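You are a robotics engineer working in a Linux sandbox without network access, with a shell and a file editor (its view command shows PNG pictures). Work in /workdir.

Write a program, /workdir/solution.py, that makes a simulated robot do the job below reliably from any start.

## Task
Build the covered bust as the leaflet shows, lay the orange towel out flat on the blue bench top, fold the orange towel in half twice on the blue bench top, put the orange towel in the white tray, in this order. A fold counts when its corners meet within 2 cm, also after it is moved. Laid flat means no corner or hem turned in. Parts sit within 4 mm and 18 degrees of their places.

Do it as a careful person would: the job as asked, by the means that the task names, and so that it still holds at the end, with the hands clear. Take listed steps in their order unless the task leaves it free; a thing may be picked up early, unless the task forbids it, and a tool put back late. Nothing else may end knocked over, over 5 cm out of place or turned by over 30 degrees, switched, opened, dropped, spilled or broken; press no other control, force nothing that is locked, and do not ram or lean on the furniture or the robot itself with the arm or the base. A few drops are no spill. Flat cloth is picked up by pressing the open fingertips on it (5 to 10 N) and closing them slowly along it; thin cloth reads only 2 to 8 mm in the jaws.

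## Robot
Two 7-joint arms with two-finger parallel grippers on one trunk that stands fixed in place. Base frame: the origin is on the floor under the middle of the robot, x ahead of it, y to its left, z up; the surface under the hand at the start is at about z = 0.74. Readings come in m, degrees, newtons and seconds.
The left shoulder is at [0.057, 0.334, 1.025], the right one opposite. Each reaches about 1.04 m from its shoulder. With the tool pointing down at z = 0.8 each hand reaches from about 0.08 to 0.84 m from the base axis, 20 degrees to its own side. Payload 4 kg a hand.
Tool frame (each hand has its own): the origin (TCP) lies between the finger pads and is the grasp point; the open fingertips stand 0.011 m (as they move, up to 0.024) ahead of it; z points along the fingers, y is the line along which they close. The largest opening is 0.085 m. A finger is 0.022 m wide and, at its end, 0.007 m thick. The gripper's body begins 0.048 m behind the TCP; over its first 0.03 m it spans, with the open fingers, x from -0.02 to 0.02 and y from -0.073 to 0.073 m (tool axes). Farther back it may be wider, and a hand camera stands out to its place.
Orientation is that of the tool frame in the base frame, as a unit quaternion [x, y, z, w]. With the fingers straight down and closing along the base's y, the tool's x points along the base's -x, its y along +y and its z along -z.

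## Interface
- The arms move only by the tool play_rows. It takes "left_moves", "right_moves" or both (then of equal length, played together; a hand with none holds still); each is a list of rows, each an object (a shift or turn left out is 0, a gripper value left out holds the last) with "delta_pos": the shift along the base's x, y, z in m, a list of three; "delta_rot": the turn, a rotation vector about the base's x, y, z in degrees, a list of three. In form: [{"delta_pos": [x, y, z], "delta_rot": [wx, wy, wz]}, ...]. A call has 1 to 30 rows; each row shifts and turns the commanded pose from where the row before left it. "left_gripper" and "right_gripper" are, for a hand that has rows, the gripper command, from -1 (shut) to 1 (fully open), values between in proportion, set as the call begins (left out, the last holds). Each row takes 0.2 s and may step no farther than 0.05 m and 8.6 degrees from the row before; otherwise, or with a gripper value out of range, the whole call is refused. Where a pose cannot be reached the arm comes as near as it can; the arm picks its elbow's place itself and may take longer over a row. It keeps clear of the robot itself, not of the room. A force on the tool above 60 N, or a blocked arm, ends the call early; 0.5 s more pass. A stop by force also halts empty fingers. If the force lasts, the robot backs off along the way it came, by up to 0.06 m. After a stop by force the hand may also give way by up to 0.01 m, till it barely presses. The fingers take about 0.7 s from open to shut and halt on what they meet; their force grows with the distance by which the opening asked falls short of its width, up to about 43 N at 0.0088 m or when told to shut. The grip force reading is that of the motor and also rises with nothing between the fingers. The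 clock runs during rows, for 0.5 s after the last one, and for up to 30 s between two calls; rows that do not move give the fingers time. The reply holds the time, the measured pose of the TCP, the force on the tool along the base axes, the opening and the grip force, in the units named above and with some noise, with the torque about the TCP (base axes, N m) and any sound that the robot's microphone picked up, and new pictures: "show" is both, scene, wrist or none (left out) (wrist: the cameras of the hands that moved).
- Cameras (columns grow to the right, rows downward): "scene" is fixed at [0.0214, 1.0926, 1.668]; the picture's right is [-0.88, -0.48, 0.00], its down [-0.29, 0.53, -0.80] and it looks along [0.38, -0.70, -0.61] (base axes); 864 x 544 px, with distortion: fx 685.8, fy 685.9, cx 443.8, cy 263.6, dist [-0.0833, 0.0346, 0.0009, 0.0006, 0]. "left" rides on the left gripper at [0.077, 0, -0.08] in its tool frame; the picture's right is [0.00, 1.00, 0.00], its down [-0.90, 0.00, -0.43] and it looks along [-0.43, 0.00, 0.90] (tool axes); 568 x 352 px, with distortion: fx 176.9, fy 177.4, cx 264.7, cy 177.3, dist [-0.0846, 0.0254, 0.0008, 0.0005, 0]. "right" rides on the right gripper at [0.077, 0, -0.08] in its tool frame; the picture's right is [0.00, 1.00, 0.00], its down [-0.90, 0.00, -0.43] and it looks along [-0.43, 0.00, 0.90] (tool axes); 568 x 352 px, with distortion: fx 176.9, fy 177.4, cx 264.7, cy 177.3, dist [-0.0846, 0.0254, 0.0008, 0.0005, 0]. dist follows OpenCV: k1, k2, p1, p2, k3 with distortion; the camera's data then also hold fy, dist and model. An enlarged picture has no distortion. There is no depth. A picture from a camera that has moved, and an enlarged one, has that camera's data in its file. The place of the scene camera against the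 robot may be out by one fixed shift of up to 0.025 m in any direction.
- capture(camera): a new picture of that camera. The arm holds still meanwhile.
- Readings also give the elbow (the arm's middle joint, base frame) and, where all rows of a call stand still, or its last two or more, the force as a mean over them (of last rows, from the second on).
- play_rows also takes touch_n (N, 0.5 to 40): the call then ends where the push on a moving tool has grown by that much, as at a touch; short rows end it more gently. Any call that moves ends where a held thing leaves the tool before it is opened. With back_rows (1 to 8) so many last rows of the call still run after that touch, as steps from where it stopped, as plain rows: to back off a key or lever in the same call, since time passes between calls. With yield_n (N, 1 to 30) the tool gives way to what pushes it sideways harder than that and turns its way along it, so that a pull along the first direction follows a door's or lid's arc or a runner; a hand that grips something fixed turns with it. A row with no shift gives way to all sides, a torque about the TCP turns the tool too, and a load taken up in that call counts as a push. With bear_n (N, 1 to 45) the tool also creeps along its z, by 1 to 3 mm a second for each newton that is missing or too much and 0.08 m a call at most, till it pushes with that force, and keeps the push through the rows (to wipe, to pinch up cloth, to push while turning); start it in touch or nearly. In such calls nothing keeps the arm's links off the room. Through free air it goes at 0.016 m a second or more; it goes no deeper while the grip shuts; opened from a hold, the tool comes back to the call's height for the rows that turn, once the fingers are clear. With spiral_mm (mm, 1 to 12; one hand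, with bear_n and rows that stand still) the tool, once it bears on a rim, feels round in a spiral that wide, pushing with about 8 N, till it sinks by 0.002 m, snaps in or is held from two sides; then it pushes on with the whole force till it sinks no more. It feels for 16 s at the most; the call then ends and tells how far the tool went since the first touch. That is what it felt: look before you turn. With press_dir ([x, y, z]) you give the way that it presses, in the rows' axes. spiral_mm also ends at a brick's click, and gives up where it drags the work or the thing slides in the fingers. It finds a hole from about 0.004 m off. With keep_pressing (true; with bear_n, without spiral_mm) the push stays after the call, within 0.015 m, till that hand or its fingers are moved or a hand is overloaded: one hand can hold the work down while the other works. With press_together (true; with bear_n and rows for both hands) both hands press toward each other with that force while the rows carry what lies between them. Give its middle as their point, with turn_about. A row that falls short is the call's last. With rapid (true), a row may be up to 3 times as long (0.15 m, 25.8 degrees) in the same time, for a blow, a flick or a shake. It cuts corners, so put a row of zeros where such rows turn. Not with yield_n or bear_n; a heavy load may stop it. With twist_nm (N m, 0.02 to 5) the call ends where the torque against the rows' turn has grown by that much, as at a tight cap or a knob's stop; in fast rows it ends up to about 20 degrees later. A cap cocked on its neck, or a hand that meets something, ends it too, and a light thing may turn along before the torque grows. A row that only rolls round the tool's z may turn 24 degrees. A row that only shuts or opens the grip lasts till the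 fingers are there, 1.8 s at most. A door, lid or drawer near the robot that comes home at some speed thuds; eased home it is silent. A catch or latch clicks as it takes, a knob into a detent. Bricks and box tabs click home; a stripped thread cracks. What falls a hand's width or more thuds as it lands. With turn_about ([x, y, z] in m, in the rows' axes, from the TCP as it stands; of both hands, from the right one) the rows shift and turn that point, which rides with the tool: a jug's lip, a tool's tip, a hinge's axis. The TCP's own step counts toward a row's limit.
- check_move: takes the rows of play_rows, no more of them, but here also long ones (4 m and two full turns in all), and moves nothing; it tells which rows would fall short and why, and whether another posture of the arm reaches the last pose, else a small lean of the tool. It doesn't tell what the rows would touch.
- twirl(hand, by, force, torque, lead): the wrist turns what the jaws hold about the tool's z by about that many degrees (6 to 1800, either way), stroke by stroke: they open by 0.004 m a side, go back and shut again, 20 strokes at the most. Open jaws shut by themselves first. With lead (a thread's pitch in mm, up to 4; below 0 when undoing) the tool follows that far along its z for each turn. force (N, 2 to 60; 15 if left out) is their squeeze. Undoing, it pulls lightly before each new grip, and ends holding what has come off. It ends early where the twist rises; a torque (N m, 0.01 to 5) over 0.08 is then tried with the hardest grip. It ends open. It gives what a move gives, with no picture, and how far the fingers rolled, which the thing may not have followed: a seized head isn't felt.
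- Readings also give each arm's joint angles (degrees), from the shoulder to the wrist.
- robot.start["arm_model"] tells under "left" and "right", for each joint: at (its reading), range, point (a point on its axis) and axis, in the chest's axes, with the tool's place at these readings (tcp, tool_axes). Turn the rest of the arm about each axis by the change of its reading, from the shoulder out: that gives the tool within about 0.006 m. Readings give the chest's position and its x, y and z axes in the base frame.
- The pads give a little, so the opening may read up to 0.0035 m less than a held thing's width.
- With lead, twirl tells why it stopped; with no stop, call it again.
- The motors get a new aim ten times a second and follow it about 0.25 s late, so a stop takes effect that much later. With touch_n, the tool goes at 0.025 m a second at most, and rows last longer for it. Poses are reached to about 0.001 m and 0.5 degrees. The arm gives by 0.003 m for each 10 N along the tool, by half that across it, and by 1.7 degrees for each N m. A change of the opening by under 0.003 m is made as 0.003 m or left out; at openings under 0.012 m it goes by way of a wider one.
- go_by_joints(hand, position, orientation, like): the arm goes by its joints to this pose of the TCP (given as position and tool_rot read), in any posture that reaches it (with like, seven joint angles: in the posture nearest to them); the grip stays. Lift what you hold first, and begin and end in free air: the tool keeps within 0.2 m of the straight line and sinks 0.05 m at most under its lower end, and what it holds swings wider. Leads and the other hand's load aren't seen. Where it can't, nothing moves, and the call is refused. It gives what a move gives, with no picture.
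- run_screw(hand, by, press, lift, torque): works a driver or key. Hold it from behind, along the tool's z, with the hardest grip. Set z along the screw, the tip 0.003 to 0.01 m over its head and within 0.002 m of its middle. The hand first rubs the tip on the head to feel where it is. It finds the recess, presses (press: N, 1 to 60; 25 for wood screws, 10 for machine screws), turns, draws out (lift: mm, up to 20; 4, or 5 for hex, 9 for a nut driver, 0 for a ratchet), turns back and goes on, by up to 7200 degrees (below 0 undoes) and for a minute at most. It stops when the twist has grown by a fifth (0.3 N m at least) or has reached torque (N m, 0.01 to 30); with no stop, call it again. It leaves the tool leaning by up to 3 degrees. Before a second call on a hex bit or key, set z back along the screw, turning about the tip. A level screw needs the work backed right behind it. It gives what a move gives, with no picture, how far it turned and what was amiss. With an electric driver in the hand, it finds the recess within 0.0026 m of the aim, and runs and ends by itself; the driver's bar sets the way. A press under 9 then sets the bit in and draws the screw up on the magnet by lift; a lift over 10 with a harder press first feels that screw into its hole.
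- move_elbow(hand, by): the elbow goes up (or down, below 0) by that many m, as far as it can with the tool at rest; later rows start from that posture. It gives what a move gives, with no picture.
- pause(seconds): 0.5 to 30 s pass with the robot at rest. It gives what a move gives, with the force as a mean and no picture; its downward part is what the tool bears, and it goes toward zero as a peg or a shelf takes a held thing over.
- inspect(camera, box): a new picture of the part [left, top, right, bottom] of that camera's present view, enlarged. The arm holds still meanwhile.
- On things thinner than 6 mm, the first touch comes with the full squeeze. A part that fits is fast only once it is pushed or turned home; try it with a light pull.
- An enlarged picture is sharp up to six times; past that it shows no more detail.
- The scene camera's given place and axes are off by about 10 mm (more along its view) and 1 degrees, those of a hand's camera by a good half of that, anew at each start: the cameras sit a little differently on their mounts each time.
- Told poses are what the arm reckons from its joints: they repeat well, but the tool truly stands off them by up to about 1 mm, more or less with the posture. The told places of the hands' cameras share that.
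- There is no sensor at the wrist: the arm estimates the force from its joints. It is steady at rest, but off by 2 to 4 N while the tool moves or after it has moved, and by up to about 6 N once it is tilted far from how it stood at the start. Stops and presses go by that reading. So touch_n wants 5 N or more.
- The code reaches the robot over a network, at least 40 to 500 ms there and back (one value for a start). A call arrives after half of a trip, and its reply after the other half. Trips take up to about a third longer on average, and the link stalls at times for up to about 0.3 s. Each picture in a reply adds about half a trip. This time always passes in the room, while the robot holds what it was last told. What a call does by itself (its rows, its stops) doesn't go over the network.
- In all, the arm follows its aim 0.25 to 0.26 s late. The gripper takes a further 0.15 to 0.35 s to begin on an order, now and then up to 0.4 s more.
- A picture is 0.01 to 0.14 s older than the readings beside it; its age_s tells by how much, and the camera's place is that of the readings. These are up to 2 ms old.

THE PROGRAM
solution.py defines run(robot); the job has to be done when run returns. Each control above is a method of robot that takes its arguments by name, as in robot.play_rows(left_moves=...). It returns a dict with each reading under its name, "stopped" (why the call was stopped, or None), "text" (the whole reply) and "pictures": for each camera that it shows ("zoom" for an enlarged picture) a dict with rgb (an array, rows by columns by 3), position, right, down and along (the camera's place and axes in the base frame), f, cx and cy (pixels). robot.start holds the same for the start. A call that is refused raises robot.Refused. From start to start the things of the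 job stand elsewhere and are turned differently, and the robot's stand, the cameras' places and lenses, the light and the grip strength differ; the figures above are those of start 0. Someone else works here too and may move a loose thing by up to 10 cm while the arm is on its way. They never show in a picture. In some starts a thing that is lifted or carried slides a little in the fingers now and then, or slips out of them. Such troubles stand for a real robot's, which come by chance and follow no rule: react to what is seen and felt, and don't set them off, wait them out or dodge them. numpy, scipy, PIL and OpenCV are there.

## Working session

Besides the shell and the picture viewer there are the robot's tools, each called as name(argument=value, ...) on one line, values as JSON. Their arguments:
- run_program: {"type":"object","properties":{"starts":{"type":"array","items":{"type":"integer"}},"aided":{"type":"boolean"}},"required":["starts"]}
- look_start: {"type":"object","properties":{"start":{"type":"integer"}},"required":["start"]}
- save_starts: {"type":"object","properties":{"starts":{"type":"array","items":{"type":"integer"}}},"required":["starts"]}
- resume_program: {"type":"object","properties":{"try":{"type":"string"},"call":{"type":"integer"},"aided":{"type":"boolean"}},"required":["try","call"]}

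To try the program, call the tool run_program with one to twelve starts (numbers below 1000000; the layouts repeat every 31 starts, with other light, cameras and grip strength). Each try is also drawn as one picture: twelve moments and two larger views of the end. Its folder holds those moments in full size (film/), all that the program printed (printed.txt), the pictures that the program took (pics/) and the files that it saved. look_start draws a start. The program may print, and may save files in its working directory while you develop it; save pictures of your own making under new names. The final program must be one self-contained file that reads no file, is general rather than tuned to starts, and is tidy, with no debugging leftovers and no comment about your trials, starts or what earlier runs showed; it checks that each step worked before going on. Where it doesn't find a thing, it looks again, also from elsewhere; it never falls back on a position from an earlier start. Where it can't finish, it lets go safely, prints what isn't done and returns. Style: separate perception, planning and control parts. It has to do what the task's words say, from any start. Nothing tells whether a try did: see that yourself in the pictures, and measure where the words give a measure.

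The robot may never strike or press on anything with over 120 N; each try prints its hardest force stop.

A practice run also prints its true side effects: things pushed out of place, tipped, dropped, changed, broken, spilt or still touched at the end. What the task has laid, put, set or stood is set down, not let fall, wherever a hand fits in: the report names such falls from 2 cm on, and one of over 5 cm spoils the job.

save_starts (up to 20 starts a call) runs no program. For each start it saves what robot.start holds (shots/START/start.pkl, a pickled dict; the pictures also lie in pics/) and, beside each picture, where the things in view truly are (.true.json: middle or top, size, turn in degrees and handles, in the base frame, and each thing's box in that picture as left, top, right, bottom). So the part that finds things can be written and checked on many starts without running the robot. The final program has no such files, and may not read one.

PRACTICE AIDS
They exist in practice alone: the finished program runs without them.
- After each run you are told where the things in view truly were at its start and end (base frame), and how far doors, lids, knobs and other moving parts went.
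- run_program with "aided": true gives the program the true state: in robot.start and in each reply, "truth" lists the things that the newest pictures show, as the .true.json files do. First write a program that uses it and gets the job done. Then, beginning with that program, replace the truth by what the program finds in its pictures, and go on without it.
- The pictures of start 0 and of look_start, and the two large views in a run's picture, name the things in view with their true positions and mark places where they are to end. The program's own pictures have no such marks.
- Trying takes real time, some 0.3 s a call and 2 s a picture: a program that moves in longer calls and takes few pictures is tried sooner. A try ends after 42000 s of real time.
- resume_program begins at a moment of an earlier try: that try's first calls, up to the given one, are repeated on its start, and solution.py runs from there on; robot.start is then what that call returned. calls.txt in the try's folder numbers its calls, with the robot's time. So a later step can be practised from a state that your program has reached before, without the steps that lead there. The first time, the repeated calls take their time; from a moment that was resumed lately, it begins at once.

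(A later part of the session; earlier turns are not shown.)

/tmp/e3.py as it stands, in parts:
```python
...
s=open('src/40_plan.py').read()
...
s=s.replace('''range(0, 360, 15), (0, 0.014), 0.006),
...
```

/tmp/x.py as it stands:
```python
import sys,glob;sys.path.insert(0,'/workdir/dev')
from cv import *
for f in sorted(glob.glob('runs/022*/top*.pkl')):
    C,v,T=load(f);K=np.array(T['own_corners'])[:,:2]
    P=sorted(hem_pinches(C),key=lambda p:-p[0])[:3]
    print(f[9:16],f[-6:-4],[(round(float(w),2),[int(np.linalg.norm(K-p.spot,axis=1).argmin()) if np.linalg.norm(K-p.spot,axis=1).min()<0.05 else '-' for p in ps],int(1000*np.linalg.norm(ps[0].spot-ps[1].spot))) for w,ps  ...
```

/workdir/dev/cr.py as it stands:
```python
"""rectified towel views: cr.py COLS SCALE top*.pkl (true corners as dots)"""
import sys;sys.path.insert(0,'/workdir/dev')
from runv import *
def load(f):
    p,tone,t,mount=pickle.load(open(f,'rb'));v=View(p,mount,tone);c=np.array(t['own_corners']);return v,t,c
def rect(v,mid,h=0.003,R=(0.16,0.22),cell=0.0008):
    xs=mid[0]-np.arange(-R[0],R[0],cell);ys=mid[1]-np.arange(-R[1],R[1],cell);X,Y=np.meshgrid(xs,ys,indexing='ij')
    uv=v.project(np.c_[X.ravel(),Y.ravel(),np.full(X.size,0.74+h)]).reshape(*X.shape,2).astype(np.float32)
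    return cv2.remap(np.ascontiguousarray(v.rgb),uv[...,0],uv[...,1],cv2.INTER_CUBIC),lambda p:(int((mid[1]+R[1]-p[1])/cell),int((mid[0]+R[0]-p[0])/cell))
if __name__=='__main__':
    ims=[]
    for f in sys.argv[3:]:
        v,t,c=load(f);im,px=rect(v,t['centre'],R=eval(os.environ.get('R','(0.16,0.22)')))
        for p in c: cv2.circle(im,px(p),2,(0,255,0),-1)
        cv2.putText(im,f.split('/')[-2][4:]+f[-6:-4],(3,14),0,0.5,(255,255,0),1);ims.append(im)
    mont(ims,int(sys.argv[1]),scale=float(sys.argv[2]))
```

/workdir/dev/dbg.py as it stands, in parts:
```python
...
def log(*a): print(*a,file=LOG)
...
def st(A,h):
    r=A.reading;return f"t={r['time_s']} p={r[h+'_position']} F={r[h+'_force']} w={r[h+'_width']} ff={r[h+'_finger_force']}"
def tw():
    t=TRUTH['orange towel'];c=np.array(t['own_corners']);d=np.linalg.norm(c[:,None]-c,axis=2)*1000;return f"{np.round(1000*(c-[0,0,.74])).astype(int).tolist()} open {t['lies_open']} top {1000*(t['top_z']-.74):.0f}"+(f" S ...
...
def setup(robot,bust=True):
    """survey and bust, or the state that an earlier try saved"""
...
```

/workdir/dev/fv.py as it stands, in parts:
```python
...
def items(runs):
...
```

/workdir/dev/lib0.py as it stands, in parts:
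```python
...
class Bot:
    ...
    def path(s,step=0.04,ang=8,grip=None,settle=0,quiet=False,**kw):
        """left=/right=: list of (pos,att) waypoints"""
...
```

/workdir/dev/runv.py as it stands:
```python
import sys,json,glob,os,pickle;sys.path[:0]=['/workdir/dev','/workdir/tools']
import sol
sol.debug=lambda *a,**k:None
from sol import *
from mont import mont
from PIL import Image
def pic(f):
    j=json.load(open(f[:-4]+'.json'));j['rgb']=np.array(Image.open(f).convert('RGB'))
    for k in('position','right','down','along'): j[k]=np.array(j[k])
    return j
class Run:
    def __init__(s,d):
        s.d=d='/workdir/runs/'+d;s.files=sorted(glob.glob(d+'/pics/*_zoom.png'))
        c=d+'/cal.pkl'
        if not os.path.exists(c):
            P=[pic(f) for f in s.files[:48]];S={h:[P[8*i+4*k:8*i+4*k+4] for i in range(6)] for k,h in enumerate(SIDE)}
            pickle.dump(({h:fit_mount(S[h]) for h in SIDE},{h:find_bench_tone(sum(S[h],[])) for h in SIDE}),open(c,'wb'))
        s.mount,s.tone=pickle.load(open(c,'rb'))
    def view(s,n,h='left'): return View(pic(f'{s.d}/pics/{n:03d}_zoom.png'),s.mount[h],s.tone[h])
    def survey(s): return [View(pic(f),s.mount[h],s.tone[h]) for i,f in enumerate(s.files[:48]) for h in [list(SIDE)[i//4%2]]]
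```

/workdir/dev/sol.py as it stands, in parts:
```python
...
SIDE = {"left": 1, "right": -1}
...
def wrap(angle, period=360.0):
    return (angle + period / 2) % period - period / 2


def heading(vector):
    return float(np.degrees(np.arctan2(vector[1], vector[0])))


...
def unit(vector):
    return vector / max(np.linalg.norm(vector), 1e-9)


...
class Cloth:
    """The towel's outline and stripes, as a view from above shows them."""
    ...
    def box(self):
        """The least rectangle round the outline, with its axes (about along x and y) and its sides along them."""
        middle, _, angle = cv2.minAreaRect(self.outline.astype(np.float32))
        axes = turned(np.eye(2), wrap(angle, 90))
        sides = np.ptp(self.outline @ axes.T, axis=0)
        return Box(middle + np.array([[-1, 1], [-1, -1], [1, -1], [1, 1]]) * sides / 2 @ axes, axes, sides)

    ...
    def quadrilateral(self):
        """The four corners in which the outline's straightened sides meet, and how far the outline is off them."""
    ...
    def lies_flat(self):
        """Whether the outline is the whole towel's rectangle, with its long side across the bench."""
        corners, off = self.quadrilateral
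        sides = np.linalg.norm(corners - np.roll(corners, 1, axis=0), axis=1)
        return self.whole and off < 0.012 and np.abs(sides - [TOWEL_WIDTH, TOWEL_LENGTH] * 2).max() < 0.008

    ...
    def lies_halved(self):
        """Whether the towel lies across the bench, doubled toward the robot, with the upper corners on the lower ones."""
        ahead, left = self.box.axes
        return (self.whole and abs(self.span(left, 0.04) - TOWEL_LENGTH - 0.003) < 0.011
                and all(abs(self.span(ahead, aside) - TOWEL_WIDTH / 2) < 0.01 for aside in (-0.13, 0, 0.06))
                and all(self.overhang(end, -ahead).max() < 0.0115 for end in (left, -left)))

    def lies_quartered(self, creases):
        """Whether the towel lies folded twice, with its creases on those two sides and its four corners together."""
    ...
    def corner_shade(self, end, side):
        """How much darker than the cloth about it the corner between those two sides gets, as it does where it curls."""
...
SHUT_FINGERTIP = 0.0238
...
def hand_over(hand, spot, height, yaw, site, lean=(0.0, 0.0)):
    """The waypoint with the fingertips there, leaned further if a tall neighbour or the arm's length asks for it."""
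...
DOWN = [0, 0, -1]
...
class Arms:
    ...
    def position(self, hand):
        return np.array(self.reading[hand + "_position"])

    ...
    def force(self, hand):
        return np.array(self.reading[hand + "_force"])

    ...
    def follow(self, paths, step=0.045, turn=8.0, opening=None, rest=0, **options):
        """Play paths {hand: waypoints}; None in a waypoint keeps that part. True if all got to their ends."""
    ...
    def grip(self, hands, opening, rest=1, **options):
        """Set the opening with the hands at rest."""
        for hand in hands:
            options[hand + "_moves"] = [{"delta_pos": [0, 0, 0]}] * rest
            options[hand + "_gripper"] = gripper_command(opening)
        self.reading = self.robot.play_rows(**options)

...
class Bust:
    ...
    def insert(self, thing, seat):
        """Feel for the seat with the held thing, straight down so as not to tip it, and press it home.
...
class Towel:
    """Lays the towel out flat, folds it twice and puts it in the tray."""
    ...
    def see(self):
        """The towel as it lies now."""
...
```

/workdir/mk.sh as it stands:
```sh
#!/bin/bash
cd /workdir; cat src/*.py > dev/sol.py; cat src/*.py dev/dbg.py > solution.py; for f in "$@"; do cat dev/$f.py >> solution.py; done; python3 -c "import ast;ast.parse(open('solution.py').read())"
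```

```bash
cd /workdir && grep -n "^def " dev/x.py && sed -n '/^def scene/,/^def /p;/^def variant/,/^def /p' dev/x.py && grep -n "VIEW[3-7] \|FOLD 1\|laid\|dragged\|BUST DONE" runs/117_start74/log.txt | head -12 | cut -c1-230; echo; grep -n "VIEW[3-7] \|FOLD 1\|laid\|dragged\|BUST DONE" runs/117_start80/log.txt | head -12 | cut -c1-230;  sed -n 1,3p runs/117_start74/calls.txt
```

```text
3:def save(im,tag):
6:def tc():
8:def scene(A,tag='',p=None,r=45,h='left'):
13:def wrist(A,h,tag,r=0.04):
15:def lr(spots):
17:def drag(A,spots,shifts,force=5,rows=8):
25:def corners(T):
27:def variant():
29:def gather(A,ws,opening,force=7,steps=4):
34:def release(A,hs,out,opening=0.024):
38:def fold1(A,T):
50:def fold2(A,T,force=8,op=0.05):
67:def tipoff(o): return np.interp(o,[0,0.02,0.04,0.06,0.085],[0.0238,0.0232,0.0215,0.018,0.011])
68:def stow(A,T,v):
88:def stow2(A,T,v,crease=None):
def scene(A,tag='',p=None,r=45,h='left'):
    S=A.robot;p=A.position(h)+A.rotation(h).apply([0,0,0.02]) if p is None else p;L=S.start['pictures']['scene'];x=p-L['position']
    u=np.array([x@L['right'],x@L['down']])/(x@L['along'])*L['f']+[L['cx'],L['cy']]
    im=S.inspect(camera='scene',box=[int(max(u[0]-r,0)),int(max(u[1]-r,0)),int(min(u[0]+r,864)),int(min(u[1]+r,544))])['pictures']['zoom']['rgb']
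    save(cv2.resize(np.ascontiguousarray(im[:,160:704]),(330,330),interpolation=cv2.INTER_AREA),tag);log(f'#{S.n} {tag} {tc()} w {A.width("left")*1000:.1f} {A.width("right")*1000:.1f}')
def wrist(A,h,tag,r=0.04):
def variant():
    f='/workdir/dev/variant.txt';v=int(open(f).read());open(f,'w').write(str(v+1));log('VARIANT',v);return v
def gather(A,ws,opening,force=7,steps=4):
61:#132 BUST DONE
72:#176 t289 VIEW3 [[398, 125, 1], [448, 295, 4], [613, -33, 1], [376, -80, 1]] open 0.69 top 36 area 0.68 whole True misfit 39 sides [356.8 141.3 265.2 394.9]
76:#191 t320 laid inward [-1.  0.] outward (0, 1) True | w 3.2 F [12.1, 0.7, -3.0] j7 -92
77:#196 t332 VIEW4 [[473, -136, 6], [377, -138, 7], [393, 226, 1], [554, 158, 4]] open 0.69 top 29 area 0.68 whole True misfit 10 sides [202.2 365.6 182.8 363.4]
81:#212 t361 laid inward [1. 0.] outward (1, 0) True | w 2.0 F [-3.0, -1.0, 0.4] j7 55
82:#216 t369 VIEW5 [[379, -223, 1], [637, -200, 23], [641, 155, 11], [381, 143, 23]] open 0.99 top 23 area 0.98 whole True misfit 7 sides [273.9 374.9 268.7 367.5]
83:#216 t369 FOLD 1 | w 85.2 F [-0.5, -0.5, -1.2] j7 89
85:#238 t416 VIEW6 [[343, -165, 1], [336, -151, 1], [296, 215, -14], [286, 197, 18]] open 0.49 top 24 PAIRS 38 area 0.49 whole True misfit 12 sides [134.6 383.3 135.2 365.4]
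92:#258 t464 VIEW7 [[345, -175, 1], [336, -159, 1], [346, -181, 3], [339, -168, 3]] open 0.26 top 21 SPREAD 24 area 0.25 whole True misfit 5 sides [140.9 189.1 131.2 186.2]
118:#352 t677 laid inward [ 1. -0.] outward (1, 0) True | w 2.0 F [-1.0, -2.3, -0.7] j7 66
123:#374 t720 laid inward [1. 0.] outward (1, 0) True | w 6.8 F [0.1, 0.2, 1.8] j7 55
128:#394 t760 laid inward [-1.  0.] outward (1, 0) True | w 3.2 F [-1.5, 0.2, -1.1] j7 53

61:#133 BUST DONE
69:#162 t259 VIEW3 [[491, -48, 1], [580, 93, 5], [603, -69, 14], [543, -283, 1]] open 0.49 top 43 area 0.49 whole True misfit 38 sides [220.5 305.7 152.1 371.7]
73:#182 t297 laid inward [ 1. -0.] outward (0, 1) True | w 1.9 F [-1.2, 1.4, -0.6] j7 -15
74:#186 t304 VIEW4 [[516, 218, 1], [699, 47, 5], [565, -215, 1], [404, -80, -78]] open 0.83 top 19 area 0.82 whole True misfit 45 sides [242.  349.9 243.2 360.2]
78:#201 t335 laid inward [0.3 1. ] outward (0, 1) True | w 2.7 F [-23.8, 2.3, 9.7] j7 159
79:#205 t343 VIEW5 [[626, -127, 1], [536, -220, 8], [517, 143, 1], [573, 82, 3]] open 0.49 top 37 area 0.49 whole True misfit 22 sides [152.1 367.6 165.3 297.3]
83:#223 t377 laid inward [ 1. -0.] outward (1, 0) True | w 2.4 F [-1.8, -0.1, 2.4] j7 66
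84:#227 t385 VIEW6 [[462, -258, 1], [733, -259, 13], [737, 114, 11], [467, 105, 19]] open 0.99 top 19 area 1.01 whole True misfit 4 sides [278.4 369.3 276.5 377.2]
85:#227 t385 FOLD 1 | w 85.3 F [-0.5, 0.6, 0.2] j7 90
87:#249 t432 VIEW7 [[428, -164, 3], [430, -161, 1], [394, 213, -18], [381, 199, 14]] open 0.5 top 25 PAIRS 37 area 0.50 whole True misfit 16 sides [135.9 377.5 141.7 372. ]
117:#346 t664 laid inward [ 1. -0.] outward (1, 0) True | w 1.6 F [-2.2, -3.5, 0.9] j7 78
120:#352 t675 FOLD 1 | w 84.8 F [-0.7, 0.0, 0.4] j7 91
1 3.9 s play_rows
2 9.4 s go_by_joints
3 14.4 s go_by_joints
```

```bash
cd /workdir && R='(0.17,0.22)' python3 dev/cr.py 2 1.0 runs/117_start74/top05.pkl runs/117_start80/top06.pkl runs/114_start68/top29.pkl runs/114_start62/top06.pkl
```

```text
(no output)
```

View /workdir/view/a.png

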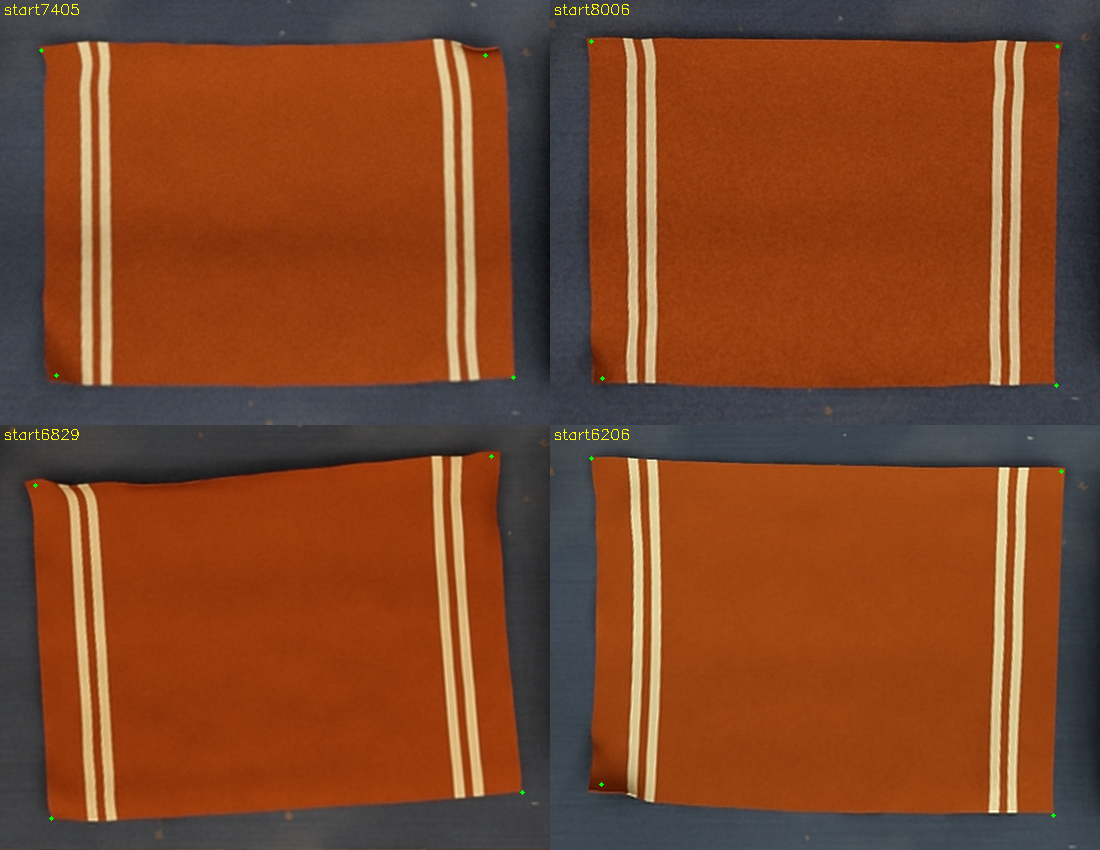

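```bash
cd /workdir && sed -n 1,8p dev/x.py && cat > dev/d5.py <<'E'

def run(robot):
    global STATE
    STATE=open('/workdir/dev/state.txt').read().strip()
    S,A,P=setup(robot);T=Towel(P);cloth=T.see()
    def tz(tag):
        S.capture(camera='scene');log(f'#{S.n} {tag} {tw()}')
    def stroke(ks,start,end,h,press=0):
        q=cloth.quadrilateral[0];a,b=cloth.box.axes;out=[unit(x*a+y*b) for x,y in((-1,1),(-1,-1),(1,-1),(1,1))]
        W={}
        for k in ks:
            hand='left' if k in(0,3) else 'right';yaw=heading(out[k])+90;yaw=SIDE[hand]*135+wrap(yaw-SIDE[hand]*135,180)
            W[hand]=[hand_over(hand,q[k]+s*out[k],z,yaw,T.site) for s,z in((start,0.1),(start,0.03),(start,h),(end,h),(end,0.05))]
        A.follow({h:w[:2] for h,w in W.items()},opening=0)
        A.follow({h:w[2:3] for h,w in W.items()},step=0.01,rest=1)
        if press: A.grip(W,0,rest=4,bear_n=press,press_dir=DOWN);log([st(A,h) for h in W])
        if start!=end: A.follow({h:w[3:4] for h,w in W.items()},step=0.006,rest=1)
        tz('down');log([np.round(1000*(A.position(h)[2]-.74-SHUT_FINGERTIP),1) for h in W],[A.force(h) for h in W])
        A.follow({h:w[4:] for h,w in W.items()},step=0.02,rest=3);tz('up')
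    for ks in((0,1),(2,3)): stroke(ks,-0.05,-0.008,0.003)
    T.see()
    for ks in((0,1),(2,3)): stroke(ks,-0.012,-0.012,0.003,8)
    T.see()
    for ks in((0,1),(2,3)): stroke(ks,-0.035,-0.035,0.003,8)
    T.see()
E
./mk.sh x d5; echo 117_start74 > dev/state.txt
```

```text
_n=[0]
def save(im,tag):
    im=np.ascontiguousarray(im);cv2.putText(im,tag,(5,20),0,0.55,(255,255,0),1)
    _n[0]+=1;cv2.imwrite(f'x{_n[0]:02d}.png',im[...,::-1])
def tc():
    t=TRUTH['orange towel'];return f"{np.round(1000*(np.array(t['own_corners'])-[0,0,.74])).astype(int).tolist()} open {t['lies_open']} top {1000*(t['top_z']-.74):.0f}"
def scene(A,tag='',p=None,r=45,h='left'):
```

resume_program(try="117_start74", call=216, aided=true)

```text
start 74: the program ran to its end; ended at 438 s after 50 calls; force stops 0; side effects: none; picture: runs/132_start74/film.png
truly, at the start (base frame, m): walnut plinth middle [0.419, 0.492, 0.761], turned -64.0 degrees; grey bust neck middle [0.528, 0.168, 0.772], turned 89.0 degrees; grey bust head middle [0.481, 0.315, 0.773], turned -29.0 degrees; clear dust cover middle [0.592, 0.48, 0.825], turned -163.0 degrees; orange towel middle [0.557, -0.023, 0.758], its own corners [[0.512, 0.022, 0.741], [0.629, 0.066, 0.753], [0.609, -0.052, 0.789], [0.476, -0.15, 0.741]], 32% lying open; blue bench top top [0.67, 0.0, 0.74], turned -90.0 degrees; white tray top [0.51, -0.37, 0.744], turned -90.0 degrees; bust stand middle [0.615, 0.29, 0.757], turned -90.0 degrees
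truly, at the end (base frame, m): walnut plinth middle [0.614, 0.268, 0.781], turned -91.0 degrees; grey bust neck middle [0.614, 0.273, 0.814], turned -90.0 degrees; grey bust head middle [0.614, 0.298, 0.863], turned -92.0 degrees; clear dust cover middle [0.614, 0.288, 0.839], turned -165.0 degrees; orange towel middle [0.508, -0.036, 0.741], its own corners [[0.373, -0.228, 0.741], [0.645, -0.214, 0.754], [0.64, 0.153, 0.748], [0.377, 0.141, 0.759]], 99% lying open; blue bench top top [0.67, 0.0, 0.74], turned -90.0 degrees; white tray top [0.51, -0.37, 0.744], turned -90.0 degrees; bust stand middle [0.615, 0.29, 0.757], turned -90.0 degrees
```

```bash
cd /workdir && cut -c1-260 runs/132_start74/log.txt
```

```text
state /workdir/runs/117_start74/state.pkl
#6 t375 site (np.float64(0.308), np.float64(-0.02999999999999975)) | w 85.2 F [-0.7, -0.2, -1.6] j7 -35
#8 t378 VIEW1 [[379, -223, 1], [637, -200, 23], [641, 155, 11], [381, 143, 23]] open 0.99 top 23 area 0.98 whole True misfit 7 sides [272.5 374.7 270.6 367.2]
#12 down [[373, -229, 1], [631, -206, 23], [639, 153, 10], [372, 148, 1]] open 0.98 top 23
[np.float64(3.0), np.float64(2.8)] [array([-1. ,  0.8, -1.9]), array([ 0.8, -0.6, -0.6])]
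#14 up [[373, -228, 1], [631, -206, 23], [639, 153, 10], [376, 142, 20]] open 0.98 top 23
#18 down [[373, -228, 1], [650, -215, 1], [641, 154, 1], [376, 142, 20]] open 0.99 top 20
[np.float64(2.9), np.float64(2.3)] [array([ 0. ,  1.4, -0.2]), array([-1.5, -1.2, -1.1])]
#20 up [[373, -228, 1], [645, -213, 16], [640, 153, 8], [376, 142, 20]] open 0.99 top 20
#22 t400 VIEW2 [[373, -228, 1], [645, -213, 16], [640, 153, 8], [376, 142, 20]] open 0.99 top 20 area 0.99 whole True misfit 5 sides [270.5 375.3 273.4 369.4]
['t=405.0 p=[0.3828, 0.144, 0.7653] F=[-0.2, 1.4, 9.4] w=0.0 ff=23.7', 't=405.0 p=[0.3851, -0.2137, 0.7657] F=[-1.0, -1.5, 8.9] w=0.0 ff=16.2']
#26 down [[374, -228, 1], [645, -213, 16], [640, 153, 8], [373, 146, 0]] open 0.99 top 16
[np.float64(1.5), np.float64(1.9)] [array([-0.2,  1.4,  9.4]), array([-1. , -1.5,  8.9])]
#28 up [[373, -228, 1], [645, -213, 16], [640, 153, 8], [376, 143, 16]] open 0.99 top 16
['t=413.1 p=[0.6372, -0.2068, 0.766] F=[-1.3, -1.2, 8.7] w=0.0 ff=16.3', 't=413.1 p=[0.6377, 0.1433, 0.7649] F=[-0.4, -0.2, 8.5] w=0.0 ff=24.6']
#32 down [[373, -228, 1], [650, -215, 1], [641, 153, 0], [376, 143, 16]] open 0.99 top 16
[np.float64(2.2), np.float64(1.1)] [array([-1.3, -1.2,  8.7]), array([-0.4, -0.2,  8.5])]
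#34 up [[373, -228, 1], [645, -214, 14], [640, 153, 7], [376, 143, 16]] open 0.99 top 16
#36 t419 VIEW3 [[373, -228, 1], [645, -214, 14], [640, 153, 7], [376, 143, 16]] open 0.99 top 16 area 0.99 whole True misfit 5 sides [271.  374.8 273.6 369.8]
['t=424.1 p=[0.3994, 0.1272, 0.7654] F=[-1.0, 2.0, 9.0] w=0.0 ff=23.7', 't=424.1 p=[0.4001, -0.1972, 0.7656] F=[-1.1, -1.6, 7.7] w=0.0 ff=22.9']
#40 down [[373, -228, 1], [645, -214, 14], [640, 153, 8], [376, 145, 11]] open 0.99 top 14
[np.float64(1.6), np.float64(1.8)] [array([-1.,  2.,  9.]), array([-1.1, -1.6,  7.7])]
#42 up [[373, -228, 1], [645, -214, 14], [640, 153, 8], [377, 141, 19]] open 0.99 top 19
['t=432.4 p=[0.622, -0.191, 0.7661] F=[-1.3, -1.1, 9.1] w=0.0 ff=23.3', 't=432.4 p=[0.6227, 0.1268, 0.7651] F=[-2.9, 0.7, 8.9] w=0.0 ff=23.3']
#46 down [[373, -228, 1], [646, -213, 15], [642, 153, 2], [377, 141, 19]] open 0.99 top 19
[np.float64(2.3), np.float64(1.3)] [array([-1.3, -1.1,  9.1]), array([-2.9,  0.7,  8.9])]
#48 up [[373, -228, 1], [645, -214, 14], [640, 153, 8], [377, 141, 19]] open 0.99 top 19
#50 t438 VIEW4 [[373, -228, 1], [645, -214, 14], [640, 153, 8], [377, 141, 19]] open 0.99 top 19 area 0.99 whole True misfit 4 sides [273.4 374.4 271.6 369.5]
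```

```bash
cd /workdir && cat > dev/f2.py <<'E'
import sys;sys.path.insert(0,'/workdir/dev')
from cr import *
import re
I=lambda x:np.round(1000*np.array(x)).astype(int)
out=[]
for d in sorted(glob.glob('/workdir/runs/1[01][4678]_start*')):
    r=d.split('/')[-1][:3]
    if r not in('106','108','114','117'): continue
    L=open(d+'/log.txt').read().split('\n')
    for i,l in enumerate(L):
        if 'FOLD 2' not in l: continue
        w=float(re.search(r'by faces ([\d.]+)',[x for x in L[:i] if 'by faces' in x][-1])[1])
        f1=max(k for k in range(i) if 'FOLD 1' in L[k]);vn=lambda x:int(re.search(r'VIEW(\d+)',x)[1])
        a=vn([x for x in L[:f1] if 'VIEW' in x][-1]);b=vn([x for x in L[:i] if 'VIEW' in x][-1]);nx=[x for x in L[i:] if 'VIEW' in x]
        if not nx: continue
        c_=vn(nx[0])
        v,t,c=load(f'{d}/top{a:02d}.pkl');s=Cloth(v,np.array(t['centre']),0.002);q,_=s.quadrilateral
        k=np.linalg.norm(c[:,None,:2]-q,axis=2).argmin(0);A,B=s.box.axes
        sh=[s.corner_shade(x*A,y*B) for x,y in((-1,1),(-1,-1),(1,-1),(1,1))];z0=c[k,2]-.74
        v,t,c=load(f'{d}/top{b:02d}.pkl');h=Cloth(v,np.array(t['centre']),0.003);A,B=h.box.axes;sh2=[h.corner_shade(-A,y*B) for y in(1,-1)];c1=c[k]
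        v,t,c=load(f'{d}/top{c_:02d}.pkl');p=Cloth(v,np.array(t['centre']),0.007);ok=p.lies_quartered(np.array([A,B]));c2=c[k]
        D=np.linalg.norm(c2[:,None]-c2,axis=2)
        out.append((f"{r}:{d.split('start')[1]}:{a}",ok,D.max(),w,np.array(sh),z0,np.array(sh2),c1,c2,s.lies_flat(),h.lies_halved()))
pickle.dump(out,open('/workdir/dev/f2.pkl','wb'))
print(len(out),sum(o[1] for o in out))
for n,ok,sp,w,sh,z0,sh2,c1,c2,fl,hv in sorted(out,key=lambda o:(o[1],o[2])):
    if ok: print(n,'spread',I(sp),'w',w,'sh',np.round(100*sh).astype(int),'z',I(z0),'sh2',np.round(100*sh2).astype(int),I(c2-c2[2])[[1,0,3]].tolist() if sp>0.016 else '', '' if fl and hv else 'REJ')
print('rejected',[(I(o[2]).item(),int(100*o[4][:2].max())) for o in sorted(out,key=lambda o:o[2]) if not o[1]])
E
python3 dev/f2.py
```

```text
44 28
114:67:4 spread 5 w 2.5 sh [ 9  7 19 29] z [2 1 1 4] sh2 [6 6]  
114:63:4 spread 5 w 2.9 sh [ 3  3 14 18] z [2 1 1 1] sh2 [3 4]  
114:70:6 spread 6 w 2.4 sh [11  8 14 27] z [1 2 1 1] sh2 [ 9 12]  
114:38:4 spread 7 w 2.6 sh [12 44  5 28] z [ 1 20  1  1] sh2 [ 6 48]  
117:78:4 spread 7 w 2.7 sh [23  5  3 24] z [1 4 1 1] sh2 [5 8]  
114:62:6 spread 9 w 2.8 sh [50  4  3  6] z [29  1  9  4] sh2 [38  7]  
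106:3:10 spread 10 w 2.7 sh [30  7 34 12] z [14  2 27 12] sh2 [39  5]  
108:58:9 spread 10 w 2.7 sh [  8   4 109   4] z [10  4 17 10] sh2 [9 3]  
114:71:14 spread 10 w 3.6 sh [ 7 10  8 41] z [ 1  1 14  1] sh2 [8 7]  
106:2:10 spread 10 w 3.2 sh [11 13 13 17] z [ 1  9  1 12] sh2 [ 8 17]  
106:0:13 spread 11 w 2.6 sh [39  4 10 15] z [13  1 17 17] sh2 [27  5]  
114:65:6 spread 11 w 2.6 sh [48 11 20 22] z [14  7 22 17] sh2 [31 14]  
117:75:4 spread 12 w 2.7 sh [ 5  5 17  8] z [ 1  1 20 12] sh2 [7 4]  
117:80:15 spread 13 w 2.4 sh [ 9 12  8 10] z [1 1 1 3] sh2 [ 3 14]  
117:83:7 spread 13 w 2.9 sh [ 7 34 15 24] z [ 1 10  3  1] sh2 [ 5 33]  
117:77:4 spread 13 w 2.4 sh [7 4 4 5] z [ 1  3  7 10] sh2 [13  5]  
117:85:18 spread 14 w 2.4 sh [21 14 14 16] z [4 6 3 1] sh2 [15  8]  
117:74:18 spread 14 w 3.2 sh [23  8 33 23] z [12  4 21  3] sh2 [7 9]  
114:64:4 spread 14 w 3.2 sh [ 7  4 26 14] z [ 1  1 21 16] sh2 [8 5]  
108:44:21 spread 14 w 2.8 sh [ 7 94 24  9] z [ 1  1 23 11] sh2 [13  8]  
114:62:23 spread 16 w 2.8 sh [20 28 31 14] z [10  5 20 15] sh2 [15 34] [[-2, 0, 1], [0, -2, 6], [5, -6, 14]] 
117:79:23 spread 19 w 3.1 sh [ 7  8 21 13] z [ 1  1 11 13] sh2 [15 11] [[1, -5, 1], [1, 0, 11], [8, -5, 16]] 
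117:81:29 spread 19 w 2.9 sh [2 9 5 4] z [ 1  1  4 10] sh2 [11 21] [[-1, 5, 4], [-10, 7, 12], [-2, 5, 18]] 
117:74:44 spread 20 w 2.4 sh [43 50 38 13] z [16  1 22 16] sh2 [26 10] [[3, -4, 1], [2, 4, 3], [12, -8, 14]] 
106:24:17 spread 21 w 2.7 sh [ 8  6 26 13] z [ 1  1 22 14] sh2 [5 4] [[-1, -5, 1], [-6, -10, 8], [0, -19, 8]] 
108:43:20 spread 22 w 3.7 sh [ 7  7 14 17] z [ 8  2 15  8] sh2 [15 11] [[2, -8, 1], [4, -4, 3], [11, -14, 13]] 
117:74:5 spread 24 w 2.4 sh [29  7 35 10] z [23  1 23 11] sh2 [23 16] [[9, -16, 0], [3, -9, 2], [10, -22, 2]] 
117:80:6 spread 46 w 2.4 sh [40  6  6  9] z [19  1 13 11] sh2 [34  5] [[-2, -3, 2], [22, 36, 3], [5, 3, 22]] 
rejected [(13, 20), (13, 21), (16, 17), (18, 8), (19, 10), (20, 47), (22, 17), (22, 9), (23, 11), (24, 7), (25, 7), (27, 5), (29, 25), (30, 36), (32, 10), (37, 25)]
```

```bash
cd /workdir && cat src/60_bust.py && grep -n "def probe_offsets" -A22 src/40_plan.py && cat tools/ed.py
```

```text
# ======================================================================================
# Job: the bust
# ======================================================================================


class Bust:
    """Builds the bust on its stand with the left hand and covers it."""

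    hand = "left"
    order = (*PARTS, COVER)

    def __init__(self, place):
        self.place, self.arms, self.poses = place, place.arms, place.poses
        self.nose_seen = False
        self.tried = []  # the waypoints at which fallen parts have been taken

    def build(self):
        built = self.place.built
        for _ in range(24):
            goal = self.check_stand()
            if len(built) == len(self.order):
                return
            self.add(self.order[len(built)], goal)
        raise Trouble(f"the {self.order[min(len(built), 3)].name} could not be put in its place")

    def sight(self, thing):
        """Look at the thing from above, and more widely if it is not at its last place. Returns the view, or None."""
        near = {STAND: 0.1, COVER: 0.14}.get(thing, 0.06)
        for radius in (near, near + 0.12, near) if self.poses[thing] is not None else ():
            view = self.place.view_of(self.hand, self.poses[thing], radius, 0.36 if thing is COVER else 0.3)
            others = [pose for other, pose in self.poses.items()
                      if other in PARTS and other not in (thing, *self.place.built) and pose is not None]
            pose = find([view], thing, taken=others)
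            debug('sight', thing, pose)
            if pose is not None:
                moved = np.linalg.norm(pose[:2] - self.poses[thing][:2])
                self.poses[thing] = pose if thing is not STAND else np.r_[pose[:2], self.poses[thing][2]]
                if moved < 0.03 and (thing not in PARTS or radius == near and peg_up(view, thing, pose)):
                    return view
            elif radius > near:
                break
        return None

    def locate(self, thing):
        """Find the thing wherever it is, and stand it up if it has fallen over. Returns a view of it."""
        view = self.sight(thing)
        for _ in range(6):
            if view is None:
                self.poses[thing] = self.poses[thing] if thing is STAND else None
                self.place.survey()
                view = self.sight(thing)
            if view is None and thing in PARTS:
                self.poses[thing] = None
                self.stand_up(thing)
                view = self.sight(thing)
        if view is None:
            raise Trouble(f"the {thing.name} was not found upright")
        return view

    def covered(self):
        """Whether the cover shows on the stand."""
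        view = self.place.view_of(self.hand, self.poses[STAND], 0.14, 0.4)
        debug('cover check', COVER, find([view], COVER, 0.014), 0.014)
        return not gone(view, COVER, *seat_pose(COVER, self.poses[STAND]))

    def check_stand(self):
        """Look at the stand and at what was last put on it. Returns the pose that the next thing is to have."""
        built = self.place.built
        if COVER in built:
            if self.covered():
                return None
            built.remove(COVER)
        view = self.locate(STAND)
        nose = nose_heading(view, self.poses[STAND])
        if nose is not None and not (self.nose_seen and abs(wrap(nose - self.poses[STAND][2])) < 3):
            self.poses[STAND][2], self.nose_seen = nose, True
        debug(f'nose {nose}')
        if not self.nose_seen:
            raise Trouble("the lettering of the stand was not found")
        while built and not self.shows_seated(view, built[-1]):
            view = self.place.view_of(self.hand, self.poses[STAND], 0.07, 0.25, (-0.04, 0))
            if not self.shows_seated(view, built[-1]):
                self.poses[built.pop()] = None
        thing = self.order[len(built)]
        goal, level = seat_pose(thing, self.poses[STAND])
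        peg = None if thing is COVER else find_peg(view, goal, level + HOLDS[thing].peg)
        debug(f'peg {None if peg is None else 1000 * (peg - goal[:2])}')
        return goal if peg is None else np.r_[peg, goal[2]]

    def shows_seated(self, view, part):
        pose, level = seat_pose(part, self.poses[STAND])
        inside = silhouette(view, part, pose, level, 0.003)
        share = (mask_of(view, part)[::3, ::3] & inside).sum() / max(inside.sum(), 1)
        debug(f'seated {part.name} {share:.2f}')
        return share > 0.7

    def add(self, thing, goal):
        """One try at taking the thing and setting it in its place."""
        arms, hand, place, hold = self.arms, self.hand, self.place, HOLDS[thing]
        rise, level = 0.16 if thing is COVER else hold.peg + 0.03, hold.seat[1]
        self.locate(thing)
        grasp, goal, gap = choose_grasp(hand, thing, self.poses[thing], goal, level, rise, place.obstacles(thing, *place.built))
        debug(f'grasp {grasp} gap {gap:.3f}')
        if gap < 0.004:
            self.make_room(self.poses[thing])
            return
        position, attitude = hand_on(hand, thing, grasp, goal, level) if self.pick(thing, grasp) else (None, None)
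        if position is None:
            return
        if (self.carry(thing, (position + rise * UP, attitude))
                and not gone(arms.look(hand, at_height(self.poses[STAND], 0.02), 0.09), STAND, self.poses[STAND])
                and self.insert(thing, position)):
            self.let_go(thing)
            debug('released', thing, goal, level)
            place.built.append(thing)
        elif self.holds(thing):
            if np.linalg.norm((arms.position(hand) - position)[:2]) < 0.02:
                arms.go(hand, np.r_[arms.position(hand)[:2], position[2] + rise], step=0.01)
            self.put_down(thing, grasp, self.poses[thing])
        else:
            debug('LOST')
            arms.go(hand, at_height(arms.position(hand), max(0.24, arms.position(hand)[2] - BENCH_Z)), opening=FULL_OPENING)

    def holds(self, thing):
        return abs(self.arms.width(self.hand) - HOLDS[thing].width) < 0.006

    def pick(self, thing, grasp):
        """Close the hand on the upright thing. False if it is not where it was seen."""
        arms, hand, hold = self.arms, self.hand, HOLDS[thing]
        position, attitude = hand_on(hand, thing, grasp, self.poses[thing])
        above = (0.04 if thing is COVER else thing.height + 0.045 - hold.point[2]) * UP
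        if not self.place.travel(hand, (position + above, attitude), opening=hold.opening):
            arms.go_home()
            return False
        if gone(arms.look(hand, position, 0.06), thing, self.poses[thing]):
            debug('gone')
            return False
        if arms.follow({hand: [(position + 0.6 * above, attitude), (position, attitude)]}, step=0.01, touch_n=10):
            arms.grip([hand], hold.width + 0.003, rest=2)
            arms.grip([hand], 0, rest=3)
            debug('gripped')
            if self.holds(thing):
                return True
        self.let_go(thing)
        return False

    def carry(self, thing, goal):
        arms, hand, balls = self.arms, self.hand, thing.solid.balls
        turn = Rotation.from_euler("z", self.poses[thing][2], degrees=True)
        load = np.c_[(arms.rotation(hand).inv() * turn).apply(balls[:, :3] - HOLDS[thing].point), balls[:, 3] + 0.002]
        arrived = self.place.travel(hand, goal, thing, load, step=0.025, turn=6)
        debug(f'carried {arrived}')
        return arrived and self.holds(thing)

    def insert(self, thing, seat):
        """Feel for the seat with the held thing, straight down so as not to tip it, and press it home.

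        The thing may have slid in the fingers, so a stop well below another one also counts as the seat.
        """
        arms, hand, depth = self.arms, self.hand, HOLDS[thing].peg
        if not arms.go(hand, seat + (depth + 0.025) * UP, step=0.005, touch_n=8):
            arms.shift(hand, 0.02 * UP)
            return False
        stops, offsets = [], list(turned(probe_offsets(), arms.yaw[hand]))
        while offsets and self.holds(thing):
            spot = seat[:2] + offsets.pop(0)
            highest = max([height for height, _ in stops], default=depth)
            arms.go(hand, np.r_[spot, arms.position(hand)[2]], rest=1)
            arms.go(hand, np.r_[spot, seat[2] - 0.001], step=0.002, touch_n=7)
            debug(f'probe {(spot - seat[:2]) * 1000} {1000 * (arms.position(hand) - seat)}')
            caught = 0.001 if thing is PLINTH or len(stops) >= 7 else 0.003  # a round part tips if pressed on the hole's rim
            for force, sunk in ((15, caught), (22, 0.003)) if thing in PARTS else ():
                if arms.position(hand)[2] < seat[2] + highest - sunk:
                    arms.grip([hand], 0, rest=6, bear_n=force, press_dir=DOWN)
                    debug(f'pressed {1000 * (arms.position(hand) - seat)}')
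            height = arms.position(hand)[2] - seat[2]
            if height < max(0.5 * depth, highest - 0.7 * depth):
                return height > -0.012 and self.holds(thing)
            stops.append((height, spot - seat[:2]))
            lowest, offset = min(stops, key=lambda stop: stop[0])
            if len(stops) == 7 or lowest < height - 0.7 * depth and len(stops) < 30:
                offsets.insert(0, offset)
            arms.go(hand, np.r_[spot, seat[2] + height + depth + 0.003], step=0.01)
        return False

    def let_go(self, thing):
        self.arms.grip([self.hand], HOLDS[thing].opening, rest=4)
        self.arms.shift(self.hand, 0.06 * UP, step=0.02)

    def put_down(self, thing, grasp, pose):
        """Stand the held thing on the bench."""
        position, attitude = hand_on(self.hand, thing, grasp, pose)
        self.carry(thing, (position + 0.04 * UP, attitude))
        self.arms.go(self.hand, position - 0.004 * UP, attitude, step=0.003, touch_n=7)
        self.let_go(thing)
        self.poses[thing] = pose

    def make_room(self, spot):
        """Move away the loose thing that stands nearest beside the spot, or else the one that stands on it."""
        place = self.place
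        away = {other: np.linalg.norm(self.poses[other][:2] - spot[:2]) for other in self.order
                if other not in place.built and self.poses[other] is not None}
        loose = sorted((other for other in away if away[other] < 0.22), key=lambda other: (away[other] < 0.01, away[other]))
        for other in loose:
            self.locate(other)
            pose, columns = self.poses[other], place.obstacles(other)
            spot = free_spots(place.plan, place.obstacles())[0]
            grasp, goal, gap = choose_grasp(self.hand, other, pose, np.r_[spot, pose[2]], 0.0, 0.03, columns)
            if gap > 0.002 and self.pick(other, grasp):
                self.put_down(other, grasp, goal)
                return

    def stand_up(self, part):
        """One try at finding a fallen part and standing it up."""
        hand, place = self.hand, self.place
        known = [pose[:2] for other, pose in self.poses.items() if other in PARTS and pose is not None and other not in place.built]
        for spot in sorted(place.plan.patches(part.material), key=lambda spot: (
                any(np.linalg.norm(spot - other) < 0.04 for other in known), np.linalg.norm(spot - [0.5, 0.25])))[:4]:
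            if not reachable(hand, *leaned_to_reach(hand, at_height(spot, 0.1), np.array([120.0, 0, 0]))):
                continue
            views = [place.view_of(hand, spot, 0.07, 0.24, 0.13 * direction(angle)) for angle in (90, 180, 270)]
            fallen = find_fallen(views + [place.view_of(hand, spot, 0.07)], part, spot)
            debug(f'fallen {spot * 1000} {None if fallen is None else (fallen[1] * 100, fallen[0].min(axis=0) * 1000)}', part, np.r_[spot, 0])
            if fallen is None:
                continue
            self.arms.go_home()
            columns = place.obstacles(part)
            for taking, setting, width in islice(righting_moves(hand, *fallen, free_spots(place.plan, columns), columns), 60):
                path = [waypoint for end in (taking, setting) for waypoint in (upright_over(hand, end), end, upright_over(hand, end))]
                anew = all(np.linalg.norm(taking[0] - position) > 0.01 or np.linalg.norm(taking[1] - attitude) > 15
                           for position, attitude in self.tried)
                if anew and self.arms.can_follow({hand: path}):
                    self.tried.append(taking)
                    self.turn_up(part, taking, setting, width)
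                    return
            self.make_room(spot)
            return

    def turn_up(self, part, taking, setting, width):
        """Take the fallen part and set it down at the other waypoint; if the hand cannot get there, lay it back."""
        arms, hand, place = self.arms, self.hand, self.place
        debug(f'righting {1000 * taking[0]} {taking[1]} {1000 * setting[0]} {setting[1]} {1000 * width:.0f}')
        if not place.travel(hand, upright_over(hand, taking), opening=width + SLACK):
            return
        if arms.go(hand, *drawn_back(taking, 0.05), step=0.015, turn=5) and arms.go(hand, *taking, step=0.008, touch_n=10):
            arms.grip([hand], width + 0.003, rest=2)
            arms.grip([hand], 0, rest=3)
        debug('righting grip')
        for end in (setting, taking):
            if not width / 2 < arms.width(hand) < width + 0.006:
                break
            arms.follow({hand: [raised(arms.waypoint(hand), 0.05), upright_over(hand, arms.waypoint(hand))]}, step=0.02, turn=6)
            if (place.travel(hand, upright_over(hand, end), part, np.array([[0, 0, 0.01, 0.06]]), step=0.025, turn=6)
                    and arms.go(hand, *raised(end, 0.03), step=0.015, turn=5)):
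                arms.go(hand, end[0] - 0.006 * UP, step=0.004, touch_n=6)
                self.poses[part] = np.r_[end[0][:2], 0]
                break
        else:
            arms.set_down()
        debug(f'righting set {1000 * (arms.position(hand) - setting[0])}')
        arms.grip([hand], width + SLACK, rest=4)
        arms.follow({hand: [drawn_back(arms.waypoint(hand), 0.06), upright_over(hand, arms.waypoint(hand))]}, step=0.015, turn=5)


194:def probe_offsets():
195-    """Offsets (along and across the fingers' width) at which to feel for a peg, the likeliest first."""
196-    offsets = 0.0022 * np.array([(i + j / 2, 0.866 * j) for i in range(-5, 6) for j in range(-3, 4)])
197-    odds = np.linalg.norm(offsets / [0.007, 0.005], axis=1)
198-    return offsets[np.argsort(odds)][:np.sum(odds < 1)]
199-
200-
201-def free_spots(plan, columns):
202-    """A few spots in front of the left arm with room round them, the roomiest first."""
203-    spots = np.array(list(product(np.arange(0.4, 0.74, 0.02), np.arange(0.0, 0.62, 0.02))))
204-    gaps = (np.linalg.norm(spots[:, None] - columns[:, :2], axis=2) - columns[:, 2]).min(axis=1, initial=1.0)
205-    room, chosen = np.minimum(gaps, plan.room(spots)), []
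206-    for index in np.argsort(-room):
207-        if not chosen or room[index] > 0.06 and np.linalg.norm(spots[index] - chosen, axis=1).min() > 0.07:
208-            chosen.append(spots[index])
209-    return chosen[:8]
210-
211-
212-def grasps_of_fallen(points):
213-    """Grasps with level jaws of a thing with these points on its surface, the firmest first."""
214-    middle, grasps = points.mean(axis=0), []
215-    pads = np.array(list(product(np.arange(-0.04, 0.041, 0.005), np.arange(-0.05, 0.03, 0.005))))
216-    for yaw, pitch in product(range(0, 180, 10), range(-60, 61, 12)):
def sub(p,*pairs):
    p='/workdir/'+p;s=open(p).read()
    for a,b in pairs:
        if isinstance(a,tuple): i=s.index(a[0]);j=s.index(a[1],i) if a[1] else len(s);s=s[:i]+b+s[j:]
        else:
            assert a in s,a
            s=s.replace(a,b)
    open(p,'w').write(s)
```

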